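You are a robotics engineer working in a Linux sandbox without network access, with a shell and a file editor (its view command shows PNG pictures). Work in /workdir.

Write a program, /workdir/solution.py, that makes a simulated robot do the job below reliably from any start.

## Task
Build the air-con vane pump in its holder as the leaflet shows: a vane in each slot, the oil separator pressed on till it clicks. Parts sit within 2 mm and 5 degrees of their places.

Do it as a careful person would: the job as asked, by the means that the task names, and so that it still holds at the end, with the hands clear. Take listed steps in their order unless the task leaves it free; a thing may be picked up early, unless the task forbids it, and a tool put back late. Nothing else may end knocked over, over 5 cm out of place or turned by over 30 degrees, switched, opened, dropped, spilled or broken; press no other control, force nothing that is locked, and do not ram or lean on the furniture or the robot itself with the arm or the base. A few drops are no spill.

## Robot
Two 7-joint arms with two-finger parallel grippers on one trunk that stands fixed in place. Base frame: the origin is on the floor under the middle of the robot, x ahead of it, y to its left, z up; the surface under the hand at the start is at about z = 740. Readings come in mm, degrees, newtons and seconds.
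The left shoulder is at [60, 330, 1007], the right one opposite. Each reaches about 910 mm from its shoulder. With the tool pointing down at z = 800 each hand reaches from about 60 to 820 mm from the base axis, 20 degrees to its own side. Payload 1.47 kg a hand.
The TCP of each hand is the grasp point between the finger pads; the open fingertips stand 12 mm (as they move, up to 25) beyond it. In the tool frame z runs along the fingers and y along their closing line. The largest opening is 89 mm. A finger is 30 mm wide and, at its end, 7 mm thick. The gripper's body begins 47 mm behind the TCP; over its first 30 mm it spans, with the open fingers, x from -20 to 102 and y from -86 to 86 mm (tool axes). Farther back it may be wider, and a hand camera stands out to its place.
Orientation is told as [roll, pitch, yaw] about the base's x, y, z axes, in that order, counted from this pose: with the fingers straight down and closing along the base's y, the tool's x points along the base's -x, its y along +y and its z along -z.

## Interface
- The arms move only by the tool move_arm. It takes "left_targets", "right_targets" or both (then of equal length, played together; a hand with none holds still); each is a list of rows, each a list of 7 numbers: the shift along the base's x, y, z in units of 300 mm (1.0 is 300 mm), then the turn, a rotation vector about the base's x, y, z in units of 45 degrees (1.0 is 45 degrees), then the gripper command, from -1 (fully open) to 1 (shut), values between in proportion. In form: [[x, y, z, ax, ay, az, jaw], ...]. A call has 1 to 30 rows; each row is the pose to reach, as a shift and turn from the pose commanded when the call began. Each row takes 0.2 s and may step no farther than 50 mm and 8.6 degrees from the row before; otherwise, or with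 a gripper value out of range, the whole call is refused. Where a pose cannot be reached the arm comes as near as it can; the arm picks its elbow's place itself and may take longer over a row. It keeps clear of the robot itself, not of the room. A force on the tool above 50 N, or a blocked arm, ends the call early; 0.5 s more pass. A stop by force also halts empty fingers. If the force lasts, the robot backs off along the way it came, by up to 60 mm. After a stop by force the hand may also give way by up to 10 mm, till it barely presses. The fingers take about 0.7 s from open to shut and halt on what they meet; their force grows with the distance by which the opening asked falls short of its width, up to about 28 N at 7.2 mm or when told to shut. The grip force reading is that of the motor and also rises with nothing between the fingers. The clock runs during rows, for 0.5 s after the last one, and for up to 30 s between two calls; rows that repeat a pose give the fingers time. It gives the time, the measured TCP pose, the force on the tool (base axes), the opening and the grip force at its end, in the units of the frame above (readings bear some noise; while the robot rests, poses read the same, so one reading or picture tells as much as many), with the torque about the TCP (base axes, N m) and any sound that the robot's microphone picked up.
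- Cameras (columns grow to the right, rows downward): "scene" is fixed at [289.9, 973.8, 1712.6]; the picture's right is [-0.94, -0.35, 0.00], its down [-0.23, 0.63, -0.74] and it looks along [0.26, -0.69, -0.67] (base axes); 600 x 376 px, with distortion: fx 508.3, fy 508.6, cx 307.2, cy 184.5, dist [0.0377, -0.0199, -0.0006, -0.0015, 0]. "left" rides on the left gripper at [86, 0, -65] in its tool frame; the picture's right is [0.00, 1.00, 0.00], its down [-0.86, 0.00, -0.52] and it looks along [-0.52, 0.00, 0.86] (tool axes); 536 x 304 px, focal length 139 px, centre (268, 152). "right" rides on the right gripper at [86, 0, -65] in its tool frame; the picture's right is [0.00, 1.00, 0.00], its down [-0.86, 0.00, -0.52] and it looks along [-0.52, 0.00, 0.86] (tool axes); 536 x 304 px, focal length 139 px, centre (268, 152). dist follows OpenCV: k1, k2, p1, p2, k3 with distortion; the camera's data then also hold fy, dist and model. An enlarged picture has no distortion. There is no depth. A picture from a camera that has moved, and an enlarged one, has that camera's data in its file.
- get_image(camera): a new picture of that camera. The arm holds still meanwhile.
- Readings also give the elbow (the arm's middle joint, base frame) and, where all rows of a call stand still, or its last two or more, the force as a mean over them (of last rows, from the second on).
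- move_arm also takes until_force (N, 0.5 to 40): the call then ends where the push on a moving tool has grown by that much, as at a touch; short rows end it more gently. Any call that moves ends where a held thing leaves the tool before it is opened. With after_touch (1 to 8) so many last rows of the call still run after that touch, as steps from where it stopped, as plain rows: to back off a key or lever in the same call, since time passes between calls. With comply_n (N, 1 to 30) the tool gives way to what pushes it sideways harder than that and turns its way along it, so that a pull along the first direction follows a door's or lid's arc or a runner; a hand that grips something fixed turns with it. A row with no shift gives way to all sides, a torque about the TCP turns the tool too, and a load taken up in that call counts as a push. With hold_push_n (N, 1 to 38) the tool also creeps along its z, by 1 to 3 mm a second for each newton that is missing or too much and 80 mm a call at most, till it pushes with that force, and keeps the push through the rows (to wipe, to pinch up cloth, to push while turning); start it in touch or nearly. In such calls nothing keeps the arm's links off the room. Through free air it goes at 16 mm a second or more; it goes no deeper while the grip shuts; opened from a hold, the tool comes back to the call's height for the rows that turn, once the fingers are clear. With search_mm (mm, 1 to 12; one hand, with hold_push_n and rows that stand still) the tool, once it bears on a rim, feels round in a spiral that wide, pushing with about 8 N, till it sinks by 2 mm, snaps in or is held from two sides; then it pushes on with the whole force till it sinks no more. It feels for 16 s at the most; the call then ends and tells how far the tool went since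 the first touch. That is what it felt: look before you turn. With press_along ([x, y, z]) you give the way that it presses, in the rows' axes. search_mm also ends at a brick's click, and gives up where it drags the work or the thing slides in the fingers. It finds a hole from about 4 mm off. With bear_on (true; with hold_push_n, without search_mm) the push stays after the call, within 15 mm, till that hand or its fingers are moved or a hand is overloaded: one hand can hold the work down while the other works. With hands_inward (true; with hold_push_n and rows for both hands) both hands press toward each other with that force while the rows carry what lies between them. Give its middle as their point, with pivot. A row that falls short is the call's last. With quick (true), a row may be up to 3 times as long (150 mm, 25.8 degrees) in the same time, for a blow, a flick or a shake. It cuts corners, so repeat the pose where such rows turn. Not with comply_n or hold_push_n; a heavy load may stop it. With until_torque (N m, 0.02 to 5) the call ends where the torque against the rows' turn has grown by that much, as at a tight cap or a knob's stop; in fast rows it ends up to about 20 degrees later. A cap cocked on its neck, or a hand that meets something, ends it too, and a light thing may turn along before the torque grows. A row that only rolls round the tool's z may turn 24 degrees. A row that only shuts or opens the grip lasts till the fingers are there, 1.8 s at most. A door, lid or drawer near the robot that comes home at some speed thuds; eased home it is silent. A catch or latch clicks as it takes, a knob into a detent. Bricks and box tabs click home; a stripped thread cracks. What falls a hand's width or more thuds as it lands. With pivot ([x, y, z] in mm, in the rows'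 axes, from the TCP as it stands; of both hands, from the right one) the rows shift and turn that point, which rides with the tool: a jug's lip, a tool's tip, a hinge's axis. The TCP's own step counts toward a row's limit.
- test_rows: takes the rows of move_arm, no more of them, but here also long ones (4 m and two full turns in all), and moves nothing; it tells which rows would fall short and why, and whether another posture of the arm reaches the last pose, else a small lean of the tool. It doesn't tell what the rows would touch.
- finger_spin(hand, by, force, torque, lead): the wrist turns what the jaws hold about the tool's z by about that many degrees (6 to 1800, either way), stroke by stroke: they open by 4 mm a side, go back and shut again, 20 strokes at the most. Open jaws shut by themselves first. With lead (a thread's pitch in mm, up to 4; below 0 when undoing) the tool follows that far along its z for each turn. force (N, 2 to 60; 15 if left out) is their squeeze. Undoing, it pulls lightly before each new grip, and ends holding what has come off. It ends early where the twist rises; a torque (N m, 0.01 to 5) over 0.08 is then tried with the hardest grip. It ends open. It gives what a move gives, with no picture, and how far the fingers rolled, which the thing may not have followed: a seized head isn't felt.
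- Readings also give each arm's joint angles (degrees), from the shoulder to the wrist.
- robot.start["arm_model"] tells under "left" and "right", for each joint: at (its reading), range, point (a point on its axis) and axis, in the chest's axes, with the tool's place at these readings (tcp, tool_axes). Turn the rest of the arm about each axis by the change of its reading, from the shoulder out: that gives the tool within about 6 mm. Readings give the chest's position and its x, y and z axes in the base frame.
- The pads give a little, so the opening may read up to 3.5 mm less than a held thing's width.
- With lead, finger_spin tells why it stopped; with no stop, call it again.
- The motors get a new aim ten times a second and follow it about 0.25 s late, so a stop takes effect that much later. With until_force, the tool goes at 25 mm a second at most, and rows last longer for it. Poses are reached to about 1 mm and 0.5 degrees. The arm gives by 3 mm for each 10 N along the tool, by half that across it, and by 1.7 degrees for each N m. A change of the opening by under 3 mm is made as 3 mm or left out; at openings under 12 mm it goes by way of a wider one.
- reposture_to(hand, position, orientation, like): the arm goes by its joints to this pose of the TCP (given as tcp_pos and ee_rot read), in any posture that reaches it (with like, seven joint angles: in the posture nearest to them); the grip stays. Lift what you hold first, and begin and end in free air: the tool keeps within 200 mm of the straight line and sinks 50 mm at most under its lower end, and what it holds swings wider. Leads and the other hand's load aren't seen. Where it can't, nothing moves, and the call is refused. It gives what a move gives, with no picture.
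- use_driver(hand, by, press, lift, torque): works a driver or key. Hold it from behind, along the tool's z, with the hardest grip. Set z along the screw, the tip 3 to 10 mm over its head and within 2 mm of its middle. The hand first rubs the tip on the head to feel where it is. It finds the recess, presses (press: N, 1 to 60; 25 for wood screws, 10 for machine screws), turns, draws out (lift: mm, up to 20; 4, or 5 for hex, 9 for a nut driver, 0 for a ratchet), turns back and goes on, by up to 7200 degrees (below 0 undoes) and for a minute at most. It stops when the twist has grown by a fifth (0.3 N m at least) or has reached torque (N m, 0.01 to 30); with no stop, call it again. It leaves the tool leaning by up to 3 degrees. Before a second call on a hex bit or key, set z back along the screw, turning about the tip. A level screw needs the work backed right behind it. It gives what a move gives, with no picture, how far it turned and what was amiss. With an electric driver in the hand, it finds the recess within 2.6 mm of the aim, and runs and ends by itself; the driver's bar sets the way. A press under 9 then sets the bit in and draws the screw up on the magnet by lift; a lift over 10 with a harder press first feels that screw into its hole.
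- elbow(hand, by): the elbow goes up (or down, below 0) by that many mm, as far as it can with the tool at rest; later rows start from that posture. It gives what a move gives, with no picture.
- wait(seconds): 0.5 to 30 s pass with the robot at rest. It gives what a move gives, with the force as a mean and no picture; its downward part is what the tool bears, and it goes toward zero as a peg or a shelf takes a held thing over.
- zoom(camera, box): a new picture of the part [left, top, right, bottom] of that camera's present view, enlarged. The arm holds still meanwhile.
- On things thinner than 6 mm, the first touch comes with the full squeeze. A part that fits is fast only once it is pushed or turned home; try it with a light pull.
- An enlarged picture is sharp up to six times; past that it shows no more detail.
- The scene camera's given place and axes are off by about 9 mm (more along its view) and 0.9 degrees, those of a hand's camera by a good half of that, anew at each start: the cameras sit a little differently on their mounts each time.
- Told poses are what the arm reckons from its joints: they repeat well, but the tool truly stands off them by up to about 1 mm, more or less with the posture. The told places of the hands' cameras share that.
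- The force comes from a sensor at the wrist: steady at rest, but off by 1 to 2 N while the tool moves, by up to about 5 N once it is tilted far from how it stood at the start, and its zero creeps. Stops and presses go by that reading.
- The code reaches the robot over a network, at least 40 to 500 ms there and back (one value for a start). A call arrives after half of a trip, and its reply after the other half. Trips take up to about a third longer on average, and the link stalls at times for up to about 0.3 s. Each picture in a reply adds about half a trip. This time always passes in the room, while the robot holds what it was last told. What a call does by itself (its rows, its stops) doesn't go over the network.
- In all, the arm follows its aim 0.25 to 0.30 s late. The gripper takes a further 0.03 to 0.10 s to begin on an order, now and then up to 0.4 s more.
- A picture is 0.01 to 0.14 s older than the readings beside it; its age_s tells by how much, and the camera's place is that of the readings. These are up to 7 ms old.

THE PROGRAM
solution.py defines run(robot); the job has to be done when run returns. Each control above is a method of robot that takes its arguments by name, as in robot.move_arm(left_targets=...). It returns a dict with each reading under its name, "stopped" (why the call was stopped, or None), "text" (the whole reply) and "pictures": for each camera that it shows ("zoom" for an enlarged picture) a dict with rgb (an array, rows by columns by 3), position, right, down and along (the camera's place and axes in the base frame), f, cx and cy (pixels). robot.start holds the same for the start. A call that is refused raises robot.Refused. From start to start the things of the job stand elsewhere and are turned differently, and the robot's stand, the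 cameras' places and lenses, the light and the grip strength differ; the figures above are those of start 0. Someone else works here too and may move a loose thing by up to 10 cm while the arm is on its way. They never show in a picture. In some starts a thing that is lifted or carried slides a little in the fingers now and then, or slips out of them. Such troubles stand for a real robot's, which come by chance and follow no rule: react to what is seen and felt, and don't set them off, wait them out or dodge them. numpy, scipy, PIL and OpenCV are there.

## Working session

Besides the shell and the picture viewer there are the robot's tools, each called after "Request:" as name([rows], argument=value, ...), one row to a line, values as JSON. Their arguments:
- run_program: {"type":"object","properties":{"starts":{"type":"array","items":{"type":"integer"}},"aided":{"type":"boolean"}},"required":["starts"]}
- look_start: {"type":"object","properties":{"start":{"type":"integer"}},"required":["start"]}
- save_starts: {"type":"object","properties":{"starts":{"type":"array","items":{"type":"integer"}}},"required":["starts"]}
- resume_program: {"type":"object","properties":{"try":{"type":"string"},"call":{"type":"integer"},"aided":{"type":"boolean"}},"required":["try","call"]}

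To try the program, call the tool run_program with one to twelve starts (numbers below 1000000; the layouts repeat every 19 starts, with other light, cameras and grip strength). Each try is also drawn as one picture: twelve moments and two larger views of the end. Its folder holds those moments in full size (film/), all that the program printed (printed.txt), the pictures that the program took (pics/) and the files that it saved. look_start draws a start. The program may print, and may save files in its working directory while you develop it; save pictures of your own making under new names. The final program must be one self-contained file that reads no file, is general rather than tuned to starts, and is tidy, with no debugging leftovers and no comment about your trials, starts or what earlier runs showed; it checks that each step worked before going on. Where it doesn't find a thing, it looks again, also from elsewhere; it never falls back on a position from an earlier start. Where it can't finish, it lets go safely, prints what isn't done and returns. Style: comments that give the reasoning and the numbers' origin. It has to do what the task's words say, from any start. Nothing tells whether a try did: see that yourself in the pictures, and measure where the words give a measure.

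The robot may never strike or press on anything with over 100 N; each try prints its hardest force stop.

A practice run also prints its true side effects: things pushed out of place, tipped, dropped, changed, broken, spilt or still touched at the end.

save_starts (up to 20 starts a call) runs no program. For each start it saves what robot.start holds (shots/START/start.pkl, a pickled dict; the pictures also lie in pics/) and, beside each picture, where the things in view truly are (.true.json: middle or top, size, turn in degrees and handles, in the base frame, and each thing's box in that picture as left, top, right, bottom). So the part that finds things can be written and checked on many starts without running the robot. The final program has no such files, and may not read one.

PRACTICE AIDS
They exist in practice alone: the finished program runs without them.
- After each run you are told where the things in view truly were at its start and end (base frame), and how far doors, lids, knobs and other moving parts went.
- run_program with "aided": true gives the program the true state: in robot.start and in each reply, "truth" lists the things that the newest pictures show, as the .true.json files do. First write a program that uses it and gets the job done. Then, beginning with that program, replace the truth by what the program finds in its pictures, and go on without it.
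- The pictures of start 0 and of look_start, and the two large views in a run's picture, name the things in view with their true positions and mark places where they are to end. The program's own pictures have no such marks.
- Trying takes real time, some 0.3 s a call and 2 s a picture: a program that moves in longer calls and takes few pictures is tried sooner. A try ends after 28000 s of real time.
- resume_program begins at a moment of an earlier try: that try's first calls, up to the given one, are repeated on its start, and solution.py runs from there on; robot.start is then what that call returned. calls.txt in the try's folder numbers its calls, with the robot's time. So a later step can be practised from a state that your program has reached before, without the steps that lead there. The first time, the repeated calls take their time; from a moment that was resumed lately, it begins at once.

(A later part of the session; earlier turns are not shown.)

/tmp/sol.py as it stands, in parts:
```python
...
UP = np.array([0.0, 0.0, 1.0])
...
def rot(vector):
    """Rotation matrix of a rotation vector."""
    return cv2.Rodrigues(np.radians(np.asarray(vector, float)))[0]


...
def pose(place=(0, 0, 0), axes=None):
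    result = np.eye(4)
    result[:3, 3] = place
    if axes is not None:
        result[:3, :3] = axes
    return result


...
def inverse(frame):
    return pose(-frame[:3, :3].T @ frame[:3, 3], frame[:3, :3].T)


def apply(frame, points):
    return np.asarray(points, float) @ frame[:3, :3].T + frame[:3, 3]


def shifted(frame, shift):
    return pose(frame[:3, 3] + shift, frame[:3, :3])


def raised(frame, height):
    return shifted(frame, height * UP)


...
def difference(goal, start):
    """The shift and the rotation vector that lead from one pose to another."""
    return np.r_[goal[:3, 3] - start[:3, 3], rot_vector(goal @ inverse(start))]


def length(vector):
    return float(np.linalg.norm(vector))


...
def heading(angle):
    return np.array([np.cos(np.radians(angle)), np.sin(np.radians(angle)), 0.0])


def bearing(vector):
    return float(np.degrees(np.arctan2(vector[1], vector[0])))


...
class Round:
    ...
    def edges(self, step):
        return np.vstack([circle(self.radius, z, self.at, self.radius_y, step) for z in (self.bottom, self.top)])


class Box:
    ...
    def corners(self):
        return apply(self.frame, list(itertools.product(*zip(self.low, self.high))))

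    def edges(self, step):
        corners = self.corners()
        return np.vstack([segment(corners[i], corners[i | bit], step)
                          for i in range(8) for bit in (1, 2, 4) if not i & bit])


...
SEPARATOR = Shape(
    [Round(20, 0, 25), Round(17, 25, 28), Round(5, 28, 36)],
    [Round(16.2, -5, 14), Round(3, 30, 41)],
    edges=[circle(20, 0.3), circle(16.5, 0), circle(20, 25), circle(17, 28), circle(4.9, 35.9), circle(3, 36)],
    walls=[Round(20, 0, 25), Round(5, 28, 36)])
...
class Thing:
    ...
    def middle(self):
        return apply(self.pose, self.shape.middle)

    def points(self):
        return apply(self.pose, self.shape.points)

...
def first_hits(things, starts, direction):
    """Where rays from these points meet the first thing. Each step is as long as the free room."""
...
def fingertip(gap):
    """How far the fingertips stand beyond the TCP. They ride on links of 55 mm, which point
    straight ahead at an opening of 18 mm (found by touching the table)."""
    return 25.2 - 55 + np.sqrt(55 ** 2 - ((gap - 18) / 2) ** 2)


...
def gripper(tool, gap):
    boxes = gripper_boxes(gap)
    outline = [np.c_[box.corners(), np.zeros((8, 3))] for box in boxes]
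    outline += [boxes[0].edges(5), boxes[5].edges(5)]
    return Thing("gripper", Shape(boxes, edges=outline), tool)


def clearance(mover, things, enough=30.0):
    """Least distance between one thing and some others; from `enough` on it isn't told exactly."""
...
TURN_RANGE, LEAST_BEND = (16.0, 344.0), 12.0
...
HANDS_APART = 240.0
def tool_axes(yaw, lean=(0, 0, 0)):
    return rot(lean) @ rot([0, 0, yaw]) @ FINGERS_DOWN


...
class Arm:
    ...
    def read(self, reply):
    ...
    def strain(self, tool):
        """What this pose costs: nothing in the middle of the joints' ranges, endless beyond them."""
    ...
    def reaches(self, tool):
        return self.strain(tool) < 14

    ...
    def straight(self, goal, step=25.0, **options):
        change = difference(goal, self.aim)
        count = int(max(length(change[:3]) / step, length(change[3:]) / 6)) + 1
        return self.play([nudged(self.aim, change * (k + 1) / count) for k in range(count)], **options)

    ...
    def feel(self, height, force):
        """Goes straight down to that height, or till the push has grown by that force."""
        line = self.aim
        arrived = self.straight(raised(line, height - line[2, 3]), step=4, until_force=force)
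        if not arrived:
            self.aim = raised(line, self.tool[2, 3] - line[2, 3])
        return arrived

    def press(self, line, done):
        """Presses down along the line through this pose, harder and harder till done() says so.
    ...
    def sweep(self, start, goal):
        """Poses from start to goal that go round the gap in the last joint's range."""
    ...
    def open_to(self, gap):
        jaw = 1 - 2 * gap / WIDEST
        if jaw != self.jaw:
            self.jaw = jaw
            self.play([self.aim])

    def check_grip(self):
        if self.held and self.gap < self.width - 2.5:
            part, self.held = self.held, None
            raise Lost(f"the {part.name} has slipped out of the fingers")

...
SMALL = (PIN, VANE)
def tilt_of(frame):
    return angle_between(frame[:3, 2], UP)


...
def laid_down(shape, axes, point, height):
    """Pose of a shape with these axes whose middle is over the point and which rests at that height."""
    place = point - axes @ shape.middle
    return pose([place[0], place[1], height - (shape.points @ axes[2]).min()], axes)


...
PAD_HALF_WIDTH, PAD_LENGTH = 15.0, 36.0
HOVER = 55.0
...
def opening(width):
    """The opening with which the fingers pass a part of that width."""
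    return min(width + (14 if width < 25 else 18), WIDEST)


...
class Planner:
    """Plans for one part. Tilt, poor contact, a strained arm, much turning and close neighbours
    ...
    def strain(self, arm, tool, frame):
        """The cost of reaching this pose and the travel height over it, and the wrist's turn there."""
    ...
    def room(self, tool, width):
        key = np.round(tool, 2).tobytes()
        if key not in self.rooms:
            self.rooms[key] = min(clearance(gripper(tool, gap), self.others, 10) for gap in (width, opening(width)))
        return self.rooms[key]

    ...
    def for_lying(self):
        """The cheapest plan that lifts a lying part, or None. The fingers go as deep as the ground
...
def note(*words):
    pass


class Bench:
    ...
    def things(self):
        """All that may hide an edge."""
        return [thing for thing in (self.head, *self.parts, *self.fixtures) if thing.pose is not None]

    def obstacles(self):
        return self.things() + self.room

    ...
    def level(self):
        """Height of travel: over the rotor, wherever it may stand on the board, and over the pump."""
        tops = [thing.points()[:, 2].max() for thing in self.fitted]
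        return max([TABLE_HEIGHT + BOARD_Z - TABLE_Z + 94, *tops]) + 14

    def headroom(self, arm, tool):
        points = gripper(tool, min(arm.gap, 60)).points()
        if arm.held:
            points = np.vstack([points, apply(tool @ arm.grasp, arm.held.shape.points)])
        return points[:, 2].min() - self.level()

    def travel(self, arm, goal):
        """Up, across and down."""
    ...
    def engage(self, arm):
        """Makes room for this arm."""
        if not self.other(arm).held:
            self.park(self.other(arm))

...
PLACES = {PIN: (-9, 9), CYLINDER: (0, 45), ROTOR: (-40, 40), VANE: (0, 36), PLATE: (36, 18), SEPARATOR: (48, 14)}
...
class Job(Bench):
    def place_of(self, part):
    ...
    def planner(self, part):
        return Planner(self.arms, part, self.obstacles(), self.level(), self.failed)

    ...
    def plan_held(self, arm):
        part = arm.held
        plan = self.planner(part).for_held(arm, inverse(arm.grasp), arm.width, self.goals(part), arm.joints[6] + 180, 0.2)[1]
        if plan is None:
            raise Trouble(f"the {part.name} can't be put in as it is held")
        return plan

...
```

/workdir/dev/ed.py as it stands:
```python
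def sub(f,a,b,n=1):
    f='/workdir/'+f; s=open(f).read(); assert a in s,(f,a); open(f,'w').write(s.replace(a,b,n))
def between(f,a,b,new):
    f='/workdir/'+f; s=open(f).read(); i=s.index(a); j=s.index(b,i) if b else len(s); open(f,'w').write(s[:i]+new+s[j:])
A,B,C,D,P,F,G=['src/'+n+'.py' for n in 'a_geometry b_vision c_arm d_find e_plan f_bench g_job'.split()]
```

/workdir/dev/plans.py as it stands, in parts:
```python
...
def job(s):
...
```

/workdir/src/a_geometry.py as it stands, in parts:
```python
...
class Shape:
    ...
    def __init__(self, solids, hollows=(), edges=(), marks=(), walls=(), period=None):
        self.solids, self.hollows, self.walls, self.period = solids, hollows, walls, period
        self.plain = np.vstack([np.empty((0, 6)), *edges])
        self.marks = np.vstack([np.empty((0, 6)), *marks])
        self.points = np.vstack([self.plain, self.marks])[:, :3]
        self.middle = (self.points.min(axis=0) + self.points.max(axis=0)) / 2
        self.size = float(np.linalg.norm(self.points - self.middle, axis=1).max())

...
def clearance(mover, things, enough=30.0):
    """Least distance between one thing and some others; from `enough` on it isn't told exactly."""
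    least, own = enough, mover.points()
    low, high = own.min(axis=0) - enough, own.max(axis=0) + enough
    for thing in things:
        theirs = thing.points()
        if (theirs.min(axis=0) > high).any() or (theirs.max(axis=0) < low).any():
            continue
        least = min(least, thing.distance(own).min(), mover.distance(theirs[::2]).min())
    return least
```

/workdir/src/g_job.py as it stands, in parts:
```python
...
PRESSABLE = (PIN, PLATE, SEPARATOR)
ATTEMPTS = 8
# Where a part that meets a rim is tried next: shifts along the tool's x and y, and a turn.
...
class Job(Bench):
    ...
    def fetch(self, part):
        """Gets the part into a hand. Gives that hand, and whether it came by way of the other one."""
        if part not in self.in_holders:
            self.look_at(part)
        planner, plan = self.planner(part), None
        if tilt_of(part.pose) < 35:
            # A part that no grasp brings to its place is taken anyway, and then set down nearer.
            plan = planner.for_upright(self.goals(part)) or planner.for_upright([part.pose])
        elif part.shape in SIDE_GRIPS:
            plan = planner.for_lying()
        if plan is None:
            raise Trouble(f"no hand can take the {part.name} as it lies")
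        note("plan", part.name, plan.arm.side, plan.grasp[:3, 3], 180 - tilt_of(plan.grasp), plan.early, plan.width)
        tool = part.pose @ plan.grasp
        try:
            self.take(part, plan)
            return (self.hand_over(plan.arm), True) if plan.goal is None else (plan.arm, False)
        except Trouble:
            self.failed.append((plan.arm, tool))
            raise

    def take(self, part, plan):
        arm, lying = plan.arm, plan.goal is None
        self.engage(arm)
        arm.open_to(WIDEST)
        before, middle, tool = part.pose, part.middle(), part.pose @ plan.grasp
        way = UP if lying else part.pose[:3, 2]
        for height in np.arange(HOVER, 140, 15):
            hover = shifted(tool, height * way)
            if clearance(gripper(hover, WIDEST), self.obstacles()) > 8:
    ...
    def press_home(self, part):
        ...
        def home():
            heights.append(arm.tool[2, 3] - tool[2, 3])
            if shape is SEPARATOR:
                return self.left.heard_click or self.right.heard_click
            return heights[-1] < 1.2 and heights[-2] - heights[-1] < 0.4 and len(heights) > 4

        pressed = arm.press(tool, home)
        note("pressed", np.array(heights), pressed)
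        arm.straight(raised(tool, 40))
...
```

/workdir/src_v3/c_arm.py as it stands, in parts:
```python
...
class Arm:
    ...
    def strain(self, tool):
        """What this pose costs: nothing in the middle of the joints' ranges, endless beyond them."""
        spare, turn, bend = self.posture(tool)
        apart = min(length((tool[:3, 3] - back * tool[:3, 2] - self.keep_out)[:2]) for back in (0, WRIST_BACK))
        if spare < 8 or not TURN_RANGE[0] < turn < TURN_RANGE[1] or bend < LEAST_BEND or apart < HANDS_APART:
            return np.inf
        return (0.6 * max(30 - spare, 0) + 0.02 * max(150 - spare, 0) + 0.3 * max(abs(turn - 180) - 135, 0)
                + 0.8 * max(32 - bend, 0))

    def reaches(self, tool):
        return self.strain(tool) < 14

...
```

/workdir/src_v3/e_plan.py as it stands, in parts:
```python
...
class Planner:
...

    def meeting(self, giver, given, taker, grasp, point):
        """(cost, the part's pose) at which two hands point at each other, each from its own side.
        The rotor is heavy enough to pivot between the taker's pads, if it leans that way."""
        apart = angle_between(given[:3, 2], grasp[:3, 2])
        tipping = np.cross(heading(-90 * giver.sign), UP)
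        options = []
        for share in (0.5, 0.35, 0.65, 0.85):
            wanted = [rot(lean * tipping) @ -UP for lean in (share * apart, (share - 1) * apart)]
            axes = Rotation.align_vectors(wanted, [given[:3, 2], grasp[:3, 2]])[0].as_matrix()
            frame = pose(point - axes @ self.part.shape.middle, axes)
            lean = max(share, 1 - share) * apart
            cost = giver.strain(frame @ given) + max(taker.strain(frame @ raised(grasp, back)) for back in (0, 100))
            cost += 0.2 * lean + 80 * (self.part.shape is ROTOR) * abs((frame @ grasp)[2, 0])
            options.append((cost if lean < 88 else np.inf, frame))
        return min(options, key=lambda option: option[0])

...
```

View /workdir/dev/a.png

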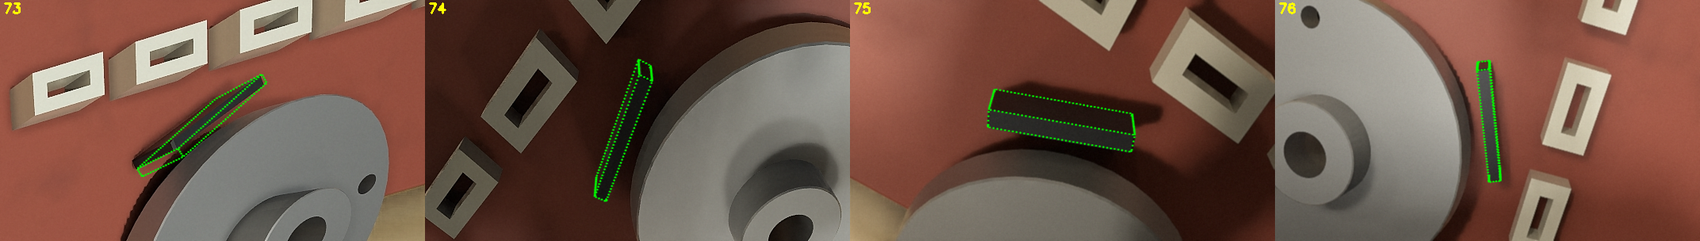

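```bash
cd /workdir && cat dev/plans.py
```

```text
exec(open('/workdir/dev/off.py').read())
import time
class R:
    def __init__(s,n):
        s.start=pickle.load(open(f'/workdir/shots/{n}/start.pkl','rb'))
N={'oval-bore cylinder':'cylinder','slotted rotor':'rotor','compressor rear plate':'plate','oil separator':'separator'}
def job(s):
    j=Job(R(s)); j.head.pose=pose([*head_of(s),798]); j.set_site(j.head.pose); T=truth(s)
    for parts, shape, spots, turn in ((j.pins, CUP, PIN_CUPS, 0), (j.vanes, BLOCK, VANE_BLOCKS, 90)):
        for part, spot in zip(parts, spots):
            part.pose = j.site @ pose([*spot, BOARD_Z]) @ spun(turn)
            j.holders[part] = Thing("holder", shape, part.pose)
    j.fixtures = [*j.holders.values(), Thing("stand", STAND, j.site @ pose([*SPARE_STAND, BOARD_Z]))]
    for n,a in N.items():
        if n not in T: continue
        t=T[n];p=getattr(j,a);c=np.array(t['centre'],float)
        z=first_hits(j.room[1:],c+30*UP,-UP)[2]
        p.pose=pose([c[0],c[1],z],rot([0,0,t.get('turn_deg',t.get('yaw',0))+90]))
    for a in j.arms: a.tool=a.home;a.parked=True
    return j
if __name__=='__main__':
  print(truth(0)['slotted rotor'].keys())
  for s in map(int,sys.argv[1:]):
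    j=job(s);out=[];t0=time.time()
    for p in j.parts:
        if p.pose is None: out.append('?'); p.pose=j.place_of(p); j.fitted.append(p); continue
        pl=j.planner(p).for_upright(j.goals(p))
        out.append('NONE' if pl is None else f"{pl.arm.side[0]}{180-tilt_of(pl.grasp):.0f}"+(f"e{pl.early}" if pl.early else '')+f"b{min(pl.arm.posture(f@pl.grasp)[2] for f in (p.pose,pl.goal)):.0f}")
        p.pose=j.place_of(p); j.fitted.append(p)
    print(s,*out,f'{time.time()-t0:.0f}s')
```

```bash
cd /workdir && cat > dev/drops.py <<'EOF'
"""drops.py kind seed n : can a dropped part be taken?"""
__name__='x';exec(open('/workdir/dev/plans.py').read())
kind,seed,n=sys.argv[1],int(sys.argv[2]),int(sys.argv[3]);rng=np.random.default_rng(seed)
bad=[];ends=0;t0=time.time()
for trial in range(n):
    s=int(rng.integers(19));j=job(s)
    part=j.vanes[rng.integers(5)] if kind=='vane' else j.pins[rng.integers(2)]
    for p in j.parts[:j.parts.index(part)]:
        p.pose=j.place_of(p);j.fitted.append(p)
    start=part.pose[:3,3];others=[t for t in j.things() if t is not part]
    while True:
        u=rng.random()**1.5;spot=start*(1-u)+u*j.head.pose[:3,3]+rng.normal(0,22,3)
        turn=(90,0,0) if kind=='pin' or rng.random()<.65 else (0,90,0)
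        part.pose=laid_down(part.shape,rot([0,0,rng.uniform(0,360)])@rot(turn),spot,752.1)
        if clearance(part,others)>0.2 and clearance(part,j.room[1:2])<1: break
    pl=j.planner(part).for_lying()
    if pl is None:
        fixed=[t for t in j.obstacles() if t not in j.parts or t in j.fitted]
        pl2=Planner(j.arms,part,fixed,j.level(),[]).for_lying()
        print('NONE',s,part.name,turn,apply(inverse(j.site),part.middle()).round(),round(bearing(part.pose[:3,2])),'without loose:',pl2 is not None,flush=True)
        bad.append(pl2 is None)
    else: ends+=pl.width>20
print(kind,n,'none',len(bad),'hard',sum(bad),'by ends',ends,f'{time.time()-t0:.0f}s')
EOF
(python3 dev/drops.py vane 1 150 > /tmp/v.txt &) ; python3 dev/drops.py pin 1 100; sleep 20; cat /tmp/v.txt
```

```text
NONE 8 dowel pin 2 (90, 0, 0) [  2. -20. -43.] 62 without loose: False
NONE 15 dowel pin 1 (90, 0, 0) [-15.  48. -43.] 55 without loose: False
NONE 17 dowel pin 1 (90, 0, 0) [-42.   3. -43.] -32 without loose: False
NONE 6 dowel pin 2 (90, 0, 0) [  3.  48. -43.] 131 without loose: False
NONE 18 dowel pin 2 (90, 0, 0) [-53. 128. -43.] -21 without loose: False
NONE 18 dowel pin 1 (90, 0, 0) [ -8. 120. -43.] -36 without loose: True
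NONE 0 dowel pin 1 (90, 0, 0) [-20.  34. -43.] 152 without loose: False
NONE 8 dowel pin 2 (90, 0, 0) [-20.  19. -43.] -173 without loose: False
NONE 3 dowel pin 1 (90, 0, 0) [ -6.  37. -43.] 106 without loose: False
NONE 10 dowel pin 1 (90, 0, 0) [ 25.  30. -43.] 71 without loose: False
NONE 13 dowel pin 2 (90, 0, 0) [-29.  14. -43.] 86 without loose: False
NONE 10 dowel pin 1 (90, 0, 0) [-15. 121. -43.] -173 without loose: False
NONE 11 dowel pin 1 (90, 0, 0) [ -1.  24. -43.] 21 without loose: False
NONE 18 dowel pin 1 (90, 0, 0) [ -5.   8. -43.] 104 without loose: False
NONE 12 dowel pin 2 (90, 0, 0) [ -1. -21. -43.] -56 without loose: False
NONE 7 dowel pin 2 (90, 0, 0) [ 17.  12. -43.] -30 without loose: False
NONE 17 dowel pin 1 (90, 0, 0) [  6. 107. -43.] 117 without loose: True
NONE 8 dowel pin 2 (90, 0, 0) [-59.  64. -43.] 112 without loose: True
NONE 3 dowel pin 1 (90, 0, 0) [-11.  46. -43.] -117 without loose: False
NONE 3 dowel pin 2 (90, 0, 0) [-15.  24. -43.] 64 without loose: False
NONE 18 dowel pin 1 (90, 0, 0) [-13.  35. -43.] -110 without loose: False
NONE 11 dowel pin 2 (90, 0, 0) [-17.  15. -43.] 131 without loose: False
NONE 13 dowel pin 1 (90, 0, 0) [ 17. -25. -43.] 155 without loose: False
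NONE 9 dowel pin 1 (90, 0, 0) [-27. 104. -43.] 4 without loose: False
NONE 0 dowel pin 1 (90, 0, 0) [-21.  52. -43.] -10 without loose: False
NONE 4 dowel pin 1 (90, 0, 0) [-11.  15. -43.] 40 without loose: False
NONE 7 dowel pin 2 (90, 0, 0) [ -7.   2. -43.] 52 without loose: False
NONE 17 dowel pin 1 (90, 0, 0) [  0.  36. -43.] -175 without loose: False
NONE 13 dowel pin 2 (90, 0, 0) [ -0.  -4. -43.] 74 without loose: False
NONE 0 dowel pin 2 (90, 0, 0) [-27.  43. -43.] 180 without loose: False
NONE 8 dowel pin 2 (90, 0, 0) [-23.  53. -43.] -178 without loose: True
NONE 10 dowel pin 1 (90, 0, 0) [-28.  32. -43.] -13 without loose: False
NONE 12 dowel pin 1 (90, 0, 0) [ 34.  48. -43.] 105 without loose: True
NONE 10 dowel pin 1 (90, 0, 0) [ 16.  23. -43.] 174 without loose: False
NONE 11 dowel pin 2 (90, 0, 0) [ -4.  33. -43.] 89 without loose: False
NONE 3 dowel pin 1 (90, 0, 0) [ 15.   9. -43.] 36 without loose: False
NONE 9 dowel pin 2 (90, 0, 0) [ -6.  30. -43.] 91 without loose: False
NONE 18 dowel pin 1 (90, 0, 0) [ 14.  33. -43.] 129 without loose: False
NONE 17 dowel pin 2 (90, 0, 0) [ 16.  -7. -43.] 119 without loose: False
NONE 18 dowel pin 2 (90, 0, 0) [ -5.  50. -43.] -114 without loose: True
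NONE 0 dowel pin 1 (90, 0, 0) [-16.  -2. -43.] -105 without loose: False
pin 100 none 41 hard 35 by ends 13 228s
NONE 8 vane 3 (90, 0, 0) [  4. -42. -44.] -152 without loose: False
NONE 4 vane 3 (90, 0, 0) [ -23. -104.  -44.] -166 without loose: False
NONE 17 vane 2 (90, 0, 0) [  9. -28. -44.] 141 without loose: False
NONE 14 vane 5 (0, 90, 0) [-26. -22. -39.] -29 without loose: False
NONE 18 vane 5 (90, 0, 0) [-18. -25. -44.] -151 without loose: False
NONE 5 vane 1 (0, 90, 0) [-27. -25. -39.] 64 without loose: False
NONE 10 vane 2 (90, 0, 0) [-12. -67. -44.] -158 without loose: False
NONE 17 vane 3 (90, 0, 0) [-24. -59. -44.] -103 without loose: False
NONE 2 vane 2 (90, 0, 0) [ 10.  31. -44.] 141 without loose: False
NONE 12 vane 2 (90, 0, 0) [ -4. -20. -44.] 19 without loose: False
NONE 18 vane 4 (90, 0, 0) [ -23. -192.  -44.] -10 without loose: True
NONE 4 vane 2 (90, 0, 0) [-16. -70. -44.] -171 without loose: False
NONE 1 vane 3 (0, 90, 0) [-11. -11. -39.] 99 without loose: False
NONE 8 vane 1 (0, 90, 0) [  5. -16. -39.] 8 without loose: False
NONE 7 vane 1 (90, 0, 0) [-32. -67. -44.] 112 without loose: False
NONE 13 vane 2 (90, 0, 0) [ -7. -61. -44.] -152 without loose: False
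NONE 5 vane 5 (90, 0, 0) [-16. -13. -44.] 138 without loose: False
NONE 15 vane 2 (0, 90, 0) [ 16. -28. -39.] 158 without loose: False
NONE 15 vane 1 (90, 0, 0) [-50. -63. -44.] 112 without loose: False
NONE 4 vane 1 (90, 0, 0) [-16. -11. -44.] 109 without loose: False
NONE 18 vane 5 (90, 0, 0) [  8. -76. -44.] 38 without loose: False
NONE 1 vane 3 (90, 0, 0) [ -6. -31. -44.] 171 without loose: False
NONE 1 vane 4 (90, 0, 0) [-41. -33. -44.] -95 without loose: False
NONE 2 vane 2 (0, 90, 0) [ -39. -105.  -39.] 79 without loose: False
NONE 9 vane 5 (90, 0, 0) [  1.  12. -44.] -53 without loose: False
NONE 10 vane 1 (90, 0, 0) [-27. -75. -44.] 101 without loose: False
```

```bash
cd /workdir && for d in runs/01[3-9]_* runs/020_*; do [ -f $d/log.txt ] && awk -v d=$(basename $d) '/\] lifted/{match($0,/^\[[0-9]+/); t=substr($0,2,RLENGTH-1)} /slipped out/{match($0,/^\[[0-9]+/); printf "%s +%ds %s %s %s -> ", d, substr($0,2,RLENGTH-1)-t, $6,$7,$8; w=3} w>0 && /\] (measure|patch)/{ if($0~/measure/){sub(/.*measure/,""); printf "%s ;", substr($0,1,70); w--; if(w==1){w=0; print ""}} } END{if(w>0)print ""}' $d/log.txt; done | cut -c1-220; grep -c "\] lifted" runs/01[3-9]_*/log.txt runs/020_*/log.txt | awk -F: '{s+=$2} END{print s" lifts in "NR" runs"}'
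```

```text
015_start58 +0s rotor has slipped -> 
015_start69 +0s vane 1 has -> 
016_start69 +4s dowel pin 2 ->  dowel pin 2 [527.66 155.18 751.97] [ 0.36  0.32 -0.53] 0.72 ; dowel pin 2 [527.61 156.11 751.99] [-0.14  0.22 -0.53] 0.68 ;
017_start58 +0s vane 2 has ->  vane 2 [646.58 -47.34 751.94] [ 0.59  0.5  90.71] 0.86 ; vane 2 [646.4  -49.2  751.93] [-0.23  0.41 90.75] 0.81 ;
017_start69 +0s vane 5 has ->  vane 5 [ 547.84 -212.89  752.13] [-0.97 -0.6  89.83] 0.67 ; vane 5 [ 546.29 -213.09  752.2 ] [ 0.58  0.96 89.34] 0.69 ;
018_start77 +0s vane 2 has ->  vane 2 [646.64 -48.16 752.07] [ 0.75  0.33 90.38] 0.72 ; vane 2 [646.86 -48.51 752.12] [ 0.62  0.87 90.46] 0.79 ;
018_start77 +0s vane 3 has ->  vane 3 [646.98 -86.43 752.06] [ 0.43  0.34 89.97] 0.83 ; vane 3 [646.69 -86.31 752.12] [ 0.8   1.42 90.08] 0.58 ;
018_start81 +53s vane 1 has ->  vane 1 [ 596.73 -110.22  752.17] [ 0.85  0.12 90.48] 0.55 ; vane 1 [ 598.61 -110.77  752.34] [ 0.39 -0.57 91.08] 0.40 ;
019_start104 +0s vane 3 has ->  vane 3 [646.83 -35.23 752.26] [-0.16 -0.4  89.54] 0.89 ; vane 3 [647.51 -35.91 752.37] [-0.5  -1.09 89.07] 0.61 ;
019_start86 +3s vane 1 has ->  vane 1 [596.79 -60.57 752.11] [-0.1  -0.3  90.16] 0.20 ; vane 1 [618.47 -56.09 753.9 ] [88.24 20.82 20.82] 0.65 ;
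019_start86 +12s vane 1 has ->  vane 1 [596.6  -59.95 752.21] [ 1.31  0.75 90.32] 0.26 ; vane 1 [588.93 -14.52 759.36] [-94.92  48.22  94.92] 0.55 ;
020_start88 +2s vane 4 has ->  vane 4 [ 547.5  -173.74  752.06] [ 0.37  0.44 89.9 ] 0.34 ; vane 4 [ 528.2  -125.64  759.36] [-84.9   57.65  84.9 ] 0.84 ;
020_start91 +2s rotor has slipped ->  rotor [ 772.35 -142.    751.98] [ 0.   -0.   39.33] 0.78 ; rotor [ 772.08 -141.86  752.07] [ 0.    0.   39.19] 0.77 ;
020_start91 +0s vane 1 has ->  vane 1 [ 596.86 -109.25  751.95] [-0.31 -0.07 89.95] 0.90 ; vane 1 [ 597.4  -109.09  752.  ] [ 0.27 -0.77 89.54] 0.87 ;
020_start91 +4s rear plate has ->  rear plate [ 667.36 -180.7   751.74] [ -0.    -0.   142.54] 0.86 ; rear plate [ 667.34 -180.88  752.08] [  0.    -0.   142.38] 0.83 ;
020_start94 +4s vane 4 has ->  vane 4 [ 547.33 -273.94  752.07] [-0.28  0.19 90.16] 0.20 ; vane 4 [ 559.38 -213.54  751.78] [-0.    0.   89.43] 0.94 ;
367 lifts in 42 runs
```

```bash
cd /workdir && awk '/plan vane 1/{p=1} p' runs/020_start100/log.txt | cut -c1-200 | head -24; python3 dev/show.py 020_start100 55-58 c4 k2
```

```text
[430s c293 v54] plan vane 1 right [ 7.5  -0.   48.75] 0.00 16 4
[440s c296 v55] measure vane 1 [ 597.66 -109.9   751.92] [-1.03 -0.45 89.37] 0.84
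[449s c304 v55] gripped vane 1 4.00 4 [ 0.5 -1.5 -0.2]
[451s c305 v55] lifted 4.00 [0.5 0.  0. ] [ 0.01  0.07 -0.01]
[456s c309 v56] in hand [ 0.1   0.06  0.02 -0.34 -0.06 -0.  ] 0.60 4.00 [ 0.4 -0.2  0.1]
[456s c309 v56] ends [0.   0.92]
[467s c313 v57] side [ 0.28 -1.57  0.22  0.    0.   -0.16] 0.69
[467s c313 v57] slid [ 0.24  0.1  -0.74 -0.48  1.66 -0.01] 0.59
[467s c313 v57] TROUBLE the vane 1 can't be put in as it is held
[488s c324 v58] measure vane 1 [461.19 -59.57 739.8 ] [-0.    0.   53.73] 0.97
[488s c324 v58] plan vane 1 left [ 7.5   0.   48.75] 0.00 16 4
[498s c327 v59] measure vane 1 [462.16 -58.99 739.7 ] [-0.   -0.   55.05] 0.85
[508s c335 v59] gripped vane 1 4.00 4 [0.4 0.  0.1]
[509s c336 v59] lifted 4.00 [ 0.3 -0.1 -0.2] [ 0.03  0.04 -0.02]
[515s c340 v60] in hand [ 0.29  0.09  0.03 -0.1  -0.05  0.  ] 0.77 4.00 [ 0.3 -0.2 -0.4]
[515s c340 v60] ends [0.99 0.96]
[519s c344 v61] pump [-0.73 -0.39  0.13  0.    0.    0.06] 0.65
[519s c344 v61] rotor [ 0.02 -0.03  0.   -0.   -0.    0.  ] 0.62
[523s c348 v61] down [ 0.37  0.3  16.01  0.15 -0.13  0.05] [0.4 0.  0. ] [ 0.01  0.07 -0.02] short 0.01
[524s c349 v61] inward -0.37
[524s c350 v61] inward -2.30
[526s c352 v61] dropped 0.00
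[530s c355 v61] plan vane 2 right [ 7.5  -0.   48.75] 0.00 16 4
[545s c359 v62] measure vane 2 [ 597.63 -148.21  751.92] [-0.83 -0.29 89.3 ] 0.87
```

View /workdir/dev/a.png

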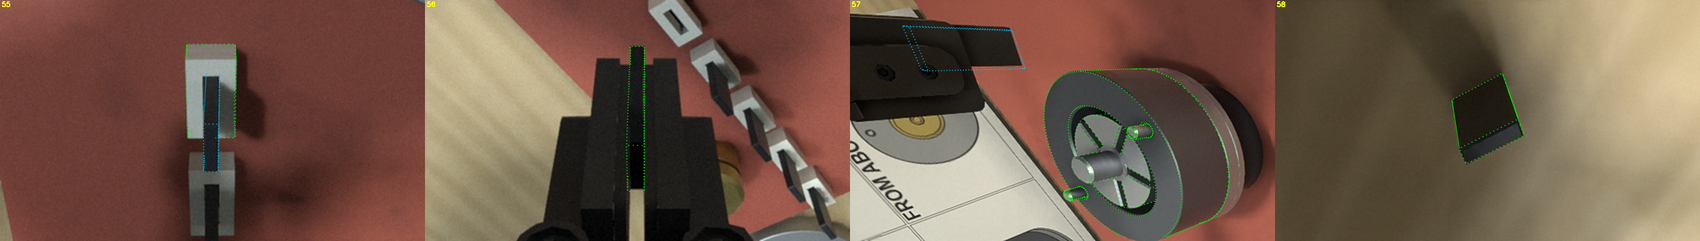

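```bash
cd /workdir && python3 - <<'EOF'
exec(open('dev/ed.py').read())
# clearance: the bounding box has to hold the solids
sub(A,"""        self.middle = (self.points.min(axis=0) + self.points.max(axis=0)) / 2
""","""        self.hull = np.vstack([solid.edges(200)[:, :3] if isinstance(solid, Round) else solid.corners() for solid in solids])
        self.middle = (self.points.min(axis=0) + self.points.max(axis=0)) / 2
""")
sub(A,"""        theirs = thing.points()
        if (theirs.min(axis=0) > high).any() or (theirs.max(axis=0) < low).any():
            continue
        least = min(least, thing.distance(own).min(), mover.distance(theirs[::2]).min())
""","""        hull = apply(thing.pose, thing.shape.hull)
        if (hull.min(axis=0) < high).all() and (hull.max(axis=0) > low).all():
            least = min(least, thing.distance(own).min(), mover.distance(thing.points()[::2]).min())
""")
between(C,"        if spare < 8 or not TURN_RANGE","    def reaches(",'''        margin = min(spare - 8, turn - TURN_RANGE[0], TURN_RANGE[1] - turn, bend - LEAST_BEND, apart - HANDS_APART)
        if margin < 0:
            return np.inf
        # A part seldom sits in the fingers just as planned, so the last 4 mm or degrees are dear.
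        return (0.6 * max(30 - spare, 0) + 0.02 * max(150 - spare, 0) + 0.3 * max(abs(turn - 180) - 135, 0)
                + 0.8 * max(32 - bend, 0) + 5 * max(4 - margin, 0))

''')
sub(P,"    def meeting(self,",'''    def ways_out(self):
        """Level shifts that the lying part is free to make, those that gain the most room first."""
        part, ways = self.part, []
        ground = part.points()[:, 2].min()
        around = [thing for thing in self.others if thing.points()[:, 2].max() > ground + 2]
        tightest = min(clearance(part, around), 0) - 0.5
        for angle in range(0, 360, 20):
            for distance in range(8, 73, 8):
                moved = Thing("", part.shape, shifted(part.pose, distance * heading(angle)))
                room = clearance(moved, around, 20)
                if room < tightest:
                    break
                # The gripper is widest from 70 mm over its tips on.
                above = min([70] + [thing.distance(moved.middle() + 70 * UP) for thing in around])
                falls = first_hits(self.others, moved.middle(), -UP)[2] < ground - 3
                ways.append((0.15 * distance - room - 0.6 * above + 15 * falls, distance * heading(angle)))
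        return [shift for _, shift in sorted(ways, key=lambda way: way[0])]

    def for_dragging(self):
        """(hand, pose with the shut fingertips on the part, shift that brings it into the open), or
        None. The tool may lean; one edge of its tips is then level, best across the part."""
        part, options = self.part, []
        leans = [(0, 0, 0)] + [sign * size * axis for size in (14, 28, 42) for sign in (1, -1) for axis in np.eye(3)[:2]]
        for share in (0, 0.7, -0.7):
            top = first_hits([part], part.middle() + share * part.shape.middle[2] * part.pose[:3, 2] + 40 * UP, -UP)
            for arm, yaw, lean in itertools.product(self.arms, range(0, 360, 20), leans):
                axes = tool_axes(yaw) @ rot(lean)
                edge = -np.sign(np.round(axes[2, :2], 3)) * [PAD_HALF_WIDTH, 7]
                tool = pose(top - axes @ [*edge, fingertip(0)], axes)
                along = abs(axes[:, int(abs(lean[1]) > 0)] @ part.pose[:3, 2])
                options.append((self.strain(arm, tool, part.pose)[0] + length(lean) + 10 * abs(share) + 10 * along, arm, tool))

        def free(tool):
            return clearance(gripper(tool, 0), self.others, 5) > 1.5

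        ways = self.ways_out()[:12]
        for cost, arm, tool in sorted(options, key=lambda option: option[0]):
            if cost < np.inf and all(free(raised(tool, height)) for height in (0, 20, 50)):
                for shift in ways:
                    if arm.strain(shifted(tool, shift)) < np.inf and all(free(shifted(tool, k / 3 * shift)) for k in (3, 2, 1)):
                        return arm, tool, shift
        return None

    def meeting(self,''')
sub(G,"""            plan = planner.for_lying()
        if plan is None:
            raise""","""            plan = planner.for_lying()
            if plan is None:
                self.drag(part)
        if plan is None:
            raise""")
sub(G,"    def take(self, part, plan):",'''    def drag(self, part):
        """Draws a lying part that the fingers don't get round into the open, under their shut tips."""
        found = self.planner(part).for_dragging()
        if found is None:
            return
        arm, tool, shift = found
        note("drag", arm.side, 180 - tilt_of(tool), shift)
        self.engage(arm)
        arm.open_to(0)
        self.travel(arm, raised(tool, 25))
        arm.feel(tool[2, 3] - 3, 3)
        note("on it", difference(arm.tool, tool))
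        if abs(arm.tool[2, 3] - tool[2, 3]) < 2.8:
            arm.straight(shifted(arm.aim, shift), step=3, hold_push_n=4, press_along=[0, 0, -1])
            note("dragged", difference(arm.tool, tool), arm.force)
            part.pose = shifted(part.pose, shift)
        arm.aim = arm.tool
        arm.straight(raised(arm.aim, HOVER))

    def take(self, part, plan):''')
sub(G,"ATTEMPTS = 8","ATTEMPTS = 12")
sub(G,"""            return heights[-1] < 1.2 and heights[-2] - heights[-1] < 0.4 and len(heights) > 4

        pressed = arm.press(tool, home)
""","""            # A pin may stick for a while 3 mm short of its end, which comes after 5.5 to 7.5 mm.
            return heights[-1] < 2.5 and heights[-2] - heights[-1] < 0.4 and heights[0] - heights[-1] > 5.2

        # The arm knows the height of its fingertips only to 2 mm.
        pressed = arm.press(tool, home) or (shape is not SEPARATOR and heights[-1] < 2.5)
""")
s=open('dev/drops.py').read()
s=s.replace("""        fixed=[t for t in j.obstacles() if t not in j.parts or t in j.fitted]
        pl2=Planner(j.arms,part,fixed,j.level(),[]).for_lying()
""","""        t1=time.time();dr=j.planner(part).for_dragging();t1=time.time()-t1;p0=part.pose;pl2=None
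        if dr:
            part.pose=shifted(p0,dr[2]);pl2=j.planner(part).for_lying();part.pose=p0
""").replace("'without loose:',pl2 is not None","'drag',dr and (dr[0].side,round(180-tilt_of(dr[1])),dr[2][:2].round().tolist()),f'{t1:.0f}s','then',pl2 and pl2.width")
open('dev/drops.py','w').write(s)
EOF
(python3 dev/drops.py vane 1 130 > /tmp/v.txt 2>&1 &) ; python3 dev/drops.py pin 1 70; sleep 100; cat /tmp/v.txt
```

```text
NONE 8 dowel pin 2 (90, 0, 0) [ -5.  36. -43.] -179 drag None 10s then None
NONE 17 dowel pin 2 (90, 0, 0) [-37.  46. -43.] 16 drag ('left', 0, [-53.0, 19.0]) 11s then 6
NONE 0 dowel pin 2 (90, 0, 0) [-65. 102. -43.] 9 drag ('left', 14, [3.0, -16.0]) 11s then 6
NONE 17 dowel pin 1 (90, 0, 0) [-15.  73. -43.] -159 drag ('left', 0, [-1.0, 8.0]) 11s then 6
NONE 18 dowel pin 1 (90, 0, 0) [  9.  24. -43.] 64 drag None 4s then None
NONE 18 dowel pin 1 (90, 0, 0) [ 18.  16. -43.] 49 drag None 5s then None
NONE 0 dowel pin 1 (90, 0, 0) [  2.  42. -43.] -19 drag None 11s then None
NONE 3 dowel pin 1 (90, 0, 0) [-16.  72. -43.] -43 drag ('left', 0, [60.0, 22.0]) 9s then 6
NONE 16 dowel pin 2 (90, 0, 0) [-57. 112. -43.] -170 drag ('left', 14, [-6.0, -32.0]) 8s then 6
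NONE 8 dowel pin 2 (90, 0, 0) [-56. 123. -43.] -27 drag ('left', 14, [-20.0, 35.0]) 8s then 6
NONE 1 dowel pin 2 (90, 0, 0) [  4.  40. -43.] -14 drag None 10s then None
pin 70 none 11 hard 5 by ends 13 210s
NONE 8 vane 3 (90, 0, 0) [-26. -40. -44.] -17 drag None 13s then None
NONE 7 vane 2 (90, 0, 0) [-36. -54. -44.] -62 drag ('right', 28, [-60.0, -22.0]) 13s then 15
NONE 6 vane 3 (90, 0, 0) [ -5. -70. -44.] 153 drag ('right', 28, [8.0, -47.0]) 14s then 15
NONE 8 vane 3 (90, 0, 0) [ -13. -101.  -44.] 49 drag ('right', 0, [8.0, -14.0]) 8s then 15
NONE 13 vane 2 (90, 0, 0) [ -7. -61. -44.] -152 drag ('left', 28, [10.0, -55.0]) 13s then 15
NONE 18 vane 1 (90, 0, 0) [-27. -67. -44.] -109 drag ('right', 0, [55.0, -46.0]) 10s then 15
NONE 15 vane 2 (90, 0, 0) [-17. -77. -44.] -162 drag ('right', 14, [24.0, -42.0]) 10s then 15
NONE 15 vane 3 (90, 0, 0) [ -27. -124.  -44.] -120 drag ('right', 0, [24.0, 0.0]) 7s then 15
NONE 11 vane 5 (0, 90, 0) [-26. -36. -39.] 151 drag None 13s then None
NONE 4 vane 2 (90, 0, 0) [ 26. -86. -44.] -170 drag ('right', 14, [32.0, 0.0]) 7s then None
NONE 18 vane 5 (90, 0, 0) [  8. -76. -44.] 38 drag ('right', 0, [7.0, -39.0]) 8s then 15
NONE 13 vane 4 (90, 0, 0) [ -27. -172.  -44.] 101 drag ('right', 0, [18.0, 15.0]) 4s then 15
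NONE 18 vane 3 (90, 0, 0) [ -17. -105.  -44.] 95 drag ('right', 0, [8.0, -14.0]) 7s then 15
NONE 15 vane 2 (90, 0, 0) [-51. -14. -44.] 84 drag ('left', 42, [-60.0, -22.0]) 10s then 15
NONE 8 vane 1 (90, 0, 0) [-47. -31. -44.] 176 drag ('left', 28, [-60.0, -22.0]) 8s then 15
NONE 1 vane 5 (90, 0, 0) [-20. -36. -44.] 77 without loose: False
NONE 12 vane 3 (90, 0, 0) [-28.  -9. -44.] 19 without loose: False
NONE 15 vane 1 (90, 0, 0) [  5. -52. -44.] -103 without loose: False
NONE 11 vane 4 (90, 0, 0) [-25. -71. -44.] -24 without loose: False
NONE 6 vane 4 (0, 90, 0) [ -9. -26. -39.] 83 without loose: False
NONE 8 vane 3 (90, 0, 0) [ 15. -14. -44.] 46 without loose: False
NONE 3 vane 3 (90, 0, 0) [-34. -62. -44.] -82 without loose: False
NONE 0 vane 5 (90, 0, 0) [  4. -35. -44.] 116 without loose: False
NONE 0 vane 1 (0, 90, 0) [ 14. -38. -39.] -20 without loose: False
NONE 0 vane 2 (90, 0, 0) [-28. -37. -44.] -8 without loose: False
NONE 17 vane 1 (90, 0, 0) [-38. -40. -44.] -109 without loose: False
NONE 6 vane 1 (90, 0, 0) [-45. -69. -44.] -152 without loose: False
NONE 14 vane 1 (0, 90, 0) [  2. -31. -39.] -27 without loose: False
NONE 9 vane 3 (90, 0, 0) [-46. -65. -44.] 111 without loose: False
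NONE 0 vane 2 (90, 0, 0) [ 25. -53. -44.] -83 without loose: False
NONE 8 vane 2 (0, 90, 0) [-21. -71. -39.] -129 without loose: False
NONE 4 vane 2 (90, 0, 0) [ 38. -81. -44.] 64 without loose: False
NONE 15 vane 1 (90, 0, 0) [ -5. -27. -44.] 39 without loose: False
NONE 3 vane 1 (0, 90, 0) [ 25.  -2. -39.] -157 without loose: False
NONE 10 vane 5 (90, 0, 0) [-22. -59. -44.] 173 without loose: False
NONE 9 vane 1 (90, 0, 0) [ 38. -80. -44.] -3 without loose: False
NONE 10 vane 5 (0, 90, 0) [-25. -39. -39.] -82 without loose: False
NONE 14 vane 1 (90, 0, 0) [-10. -57. -44.] 167 without loose: False
NONE 16 vane 4 (90, 0, 0) [-20. -46. -44.] 135 without loose: False
```

```bash
cd /workdir && pkill -f drops.py; cat > dev/stress.py <<'EOF'


# ======== stress harness: drops parts on purpose (never in the final program) ========
_S = {}
_put = Job.put
def _sput(self, arm, doubt):
    if not _S:
        rng = np.random.default_rng(int(self.robot.start['pictures']['scene']['rgb'].sum()) % 100000)
        _S.update(rng=rng, drop={self.pins[rng.integers(2)], *rng.choice(self.vanes, 2, replace=False),
                                 [self.cylinder, self.rotor, self.plate, self.separator][rng.integers(4)]}, force=set())
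    part, rng = arm.held, _S['rng']
    if part in _S['drop']:
        _S['drop'].discard(part)
        plan = self.plan_held(arm)
        hover = raised(plan.goal, PLACES[part.shape][1] + 29) @ plan.grasp
        way = arm.sweep(arm.aim, hover)
        u = rng.uniform(0.15, 0.8)
        tool = way[int(u * len(way))]
        self.travel(arm, raised(tool, max(-self.headroom(arm, tool), 0)))
        note("DROP", part.name, u, apply(inverse(self.site), part.pose[:3, 3]))
        arm.open_to(opening(arm.width)); arm.open_to(0)
        if part.shape in SMALL and rng.random() < 0.6: _S['force'].add(part)
        arm.check_grip()
    return _put(self, arm, doubt)
Job.put = _sput
_fl = Planner.for_lying
def _sfl(self):
    if self.part in _S.get('force', ()):
        _S['force'].discard(self.part); note("FORCED drag")
        return None
    return _fl(self)
Planner.for_lying = _sfl
EOF
cat dev/build.sh; dev/build.sh dev/dbg.py dev/stress.py && python3 -c "import solution" && rm -f log.txt joints.txt
```

```text
#!/bin/sh
# dev/build.sh [extra files...]: concatenates the sources into solution.py
cd /workdir && cat src/*.py "$@" > solution.py && python3 -m py_compile solution.py
```

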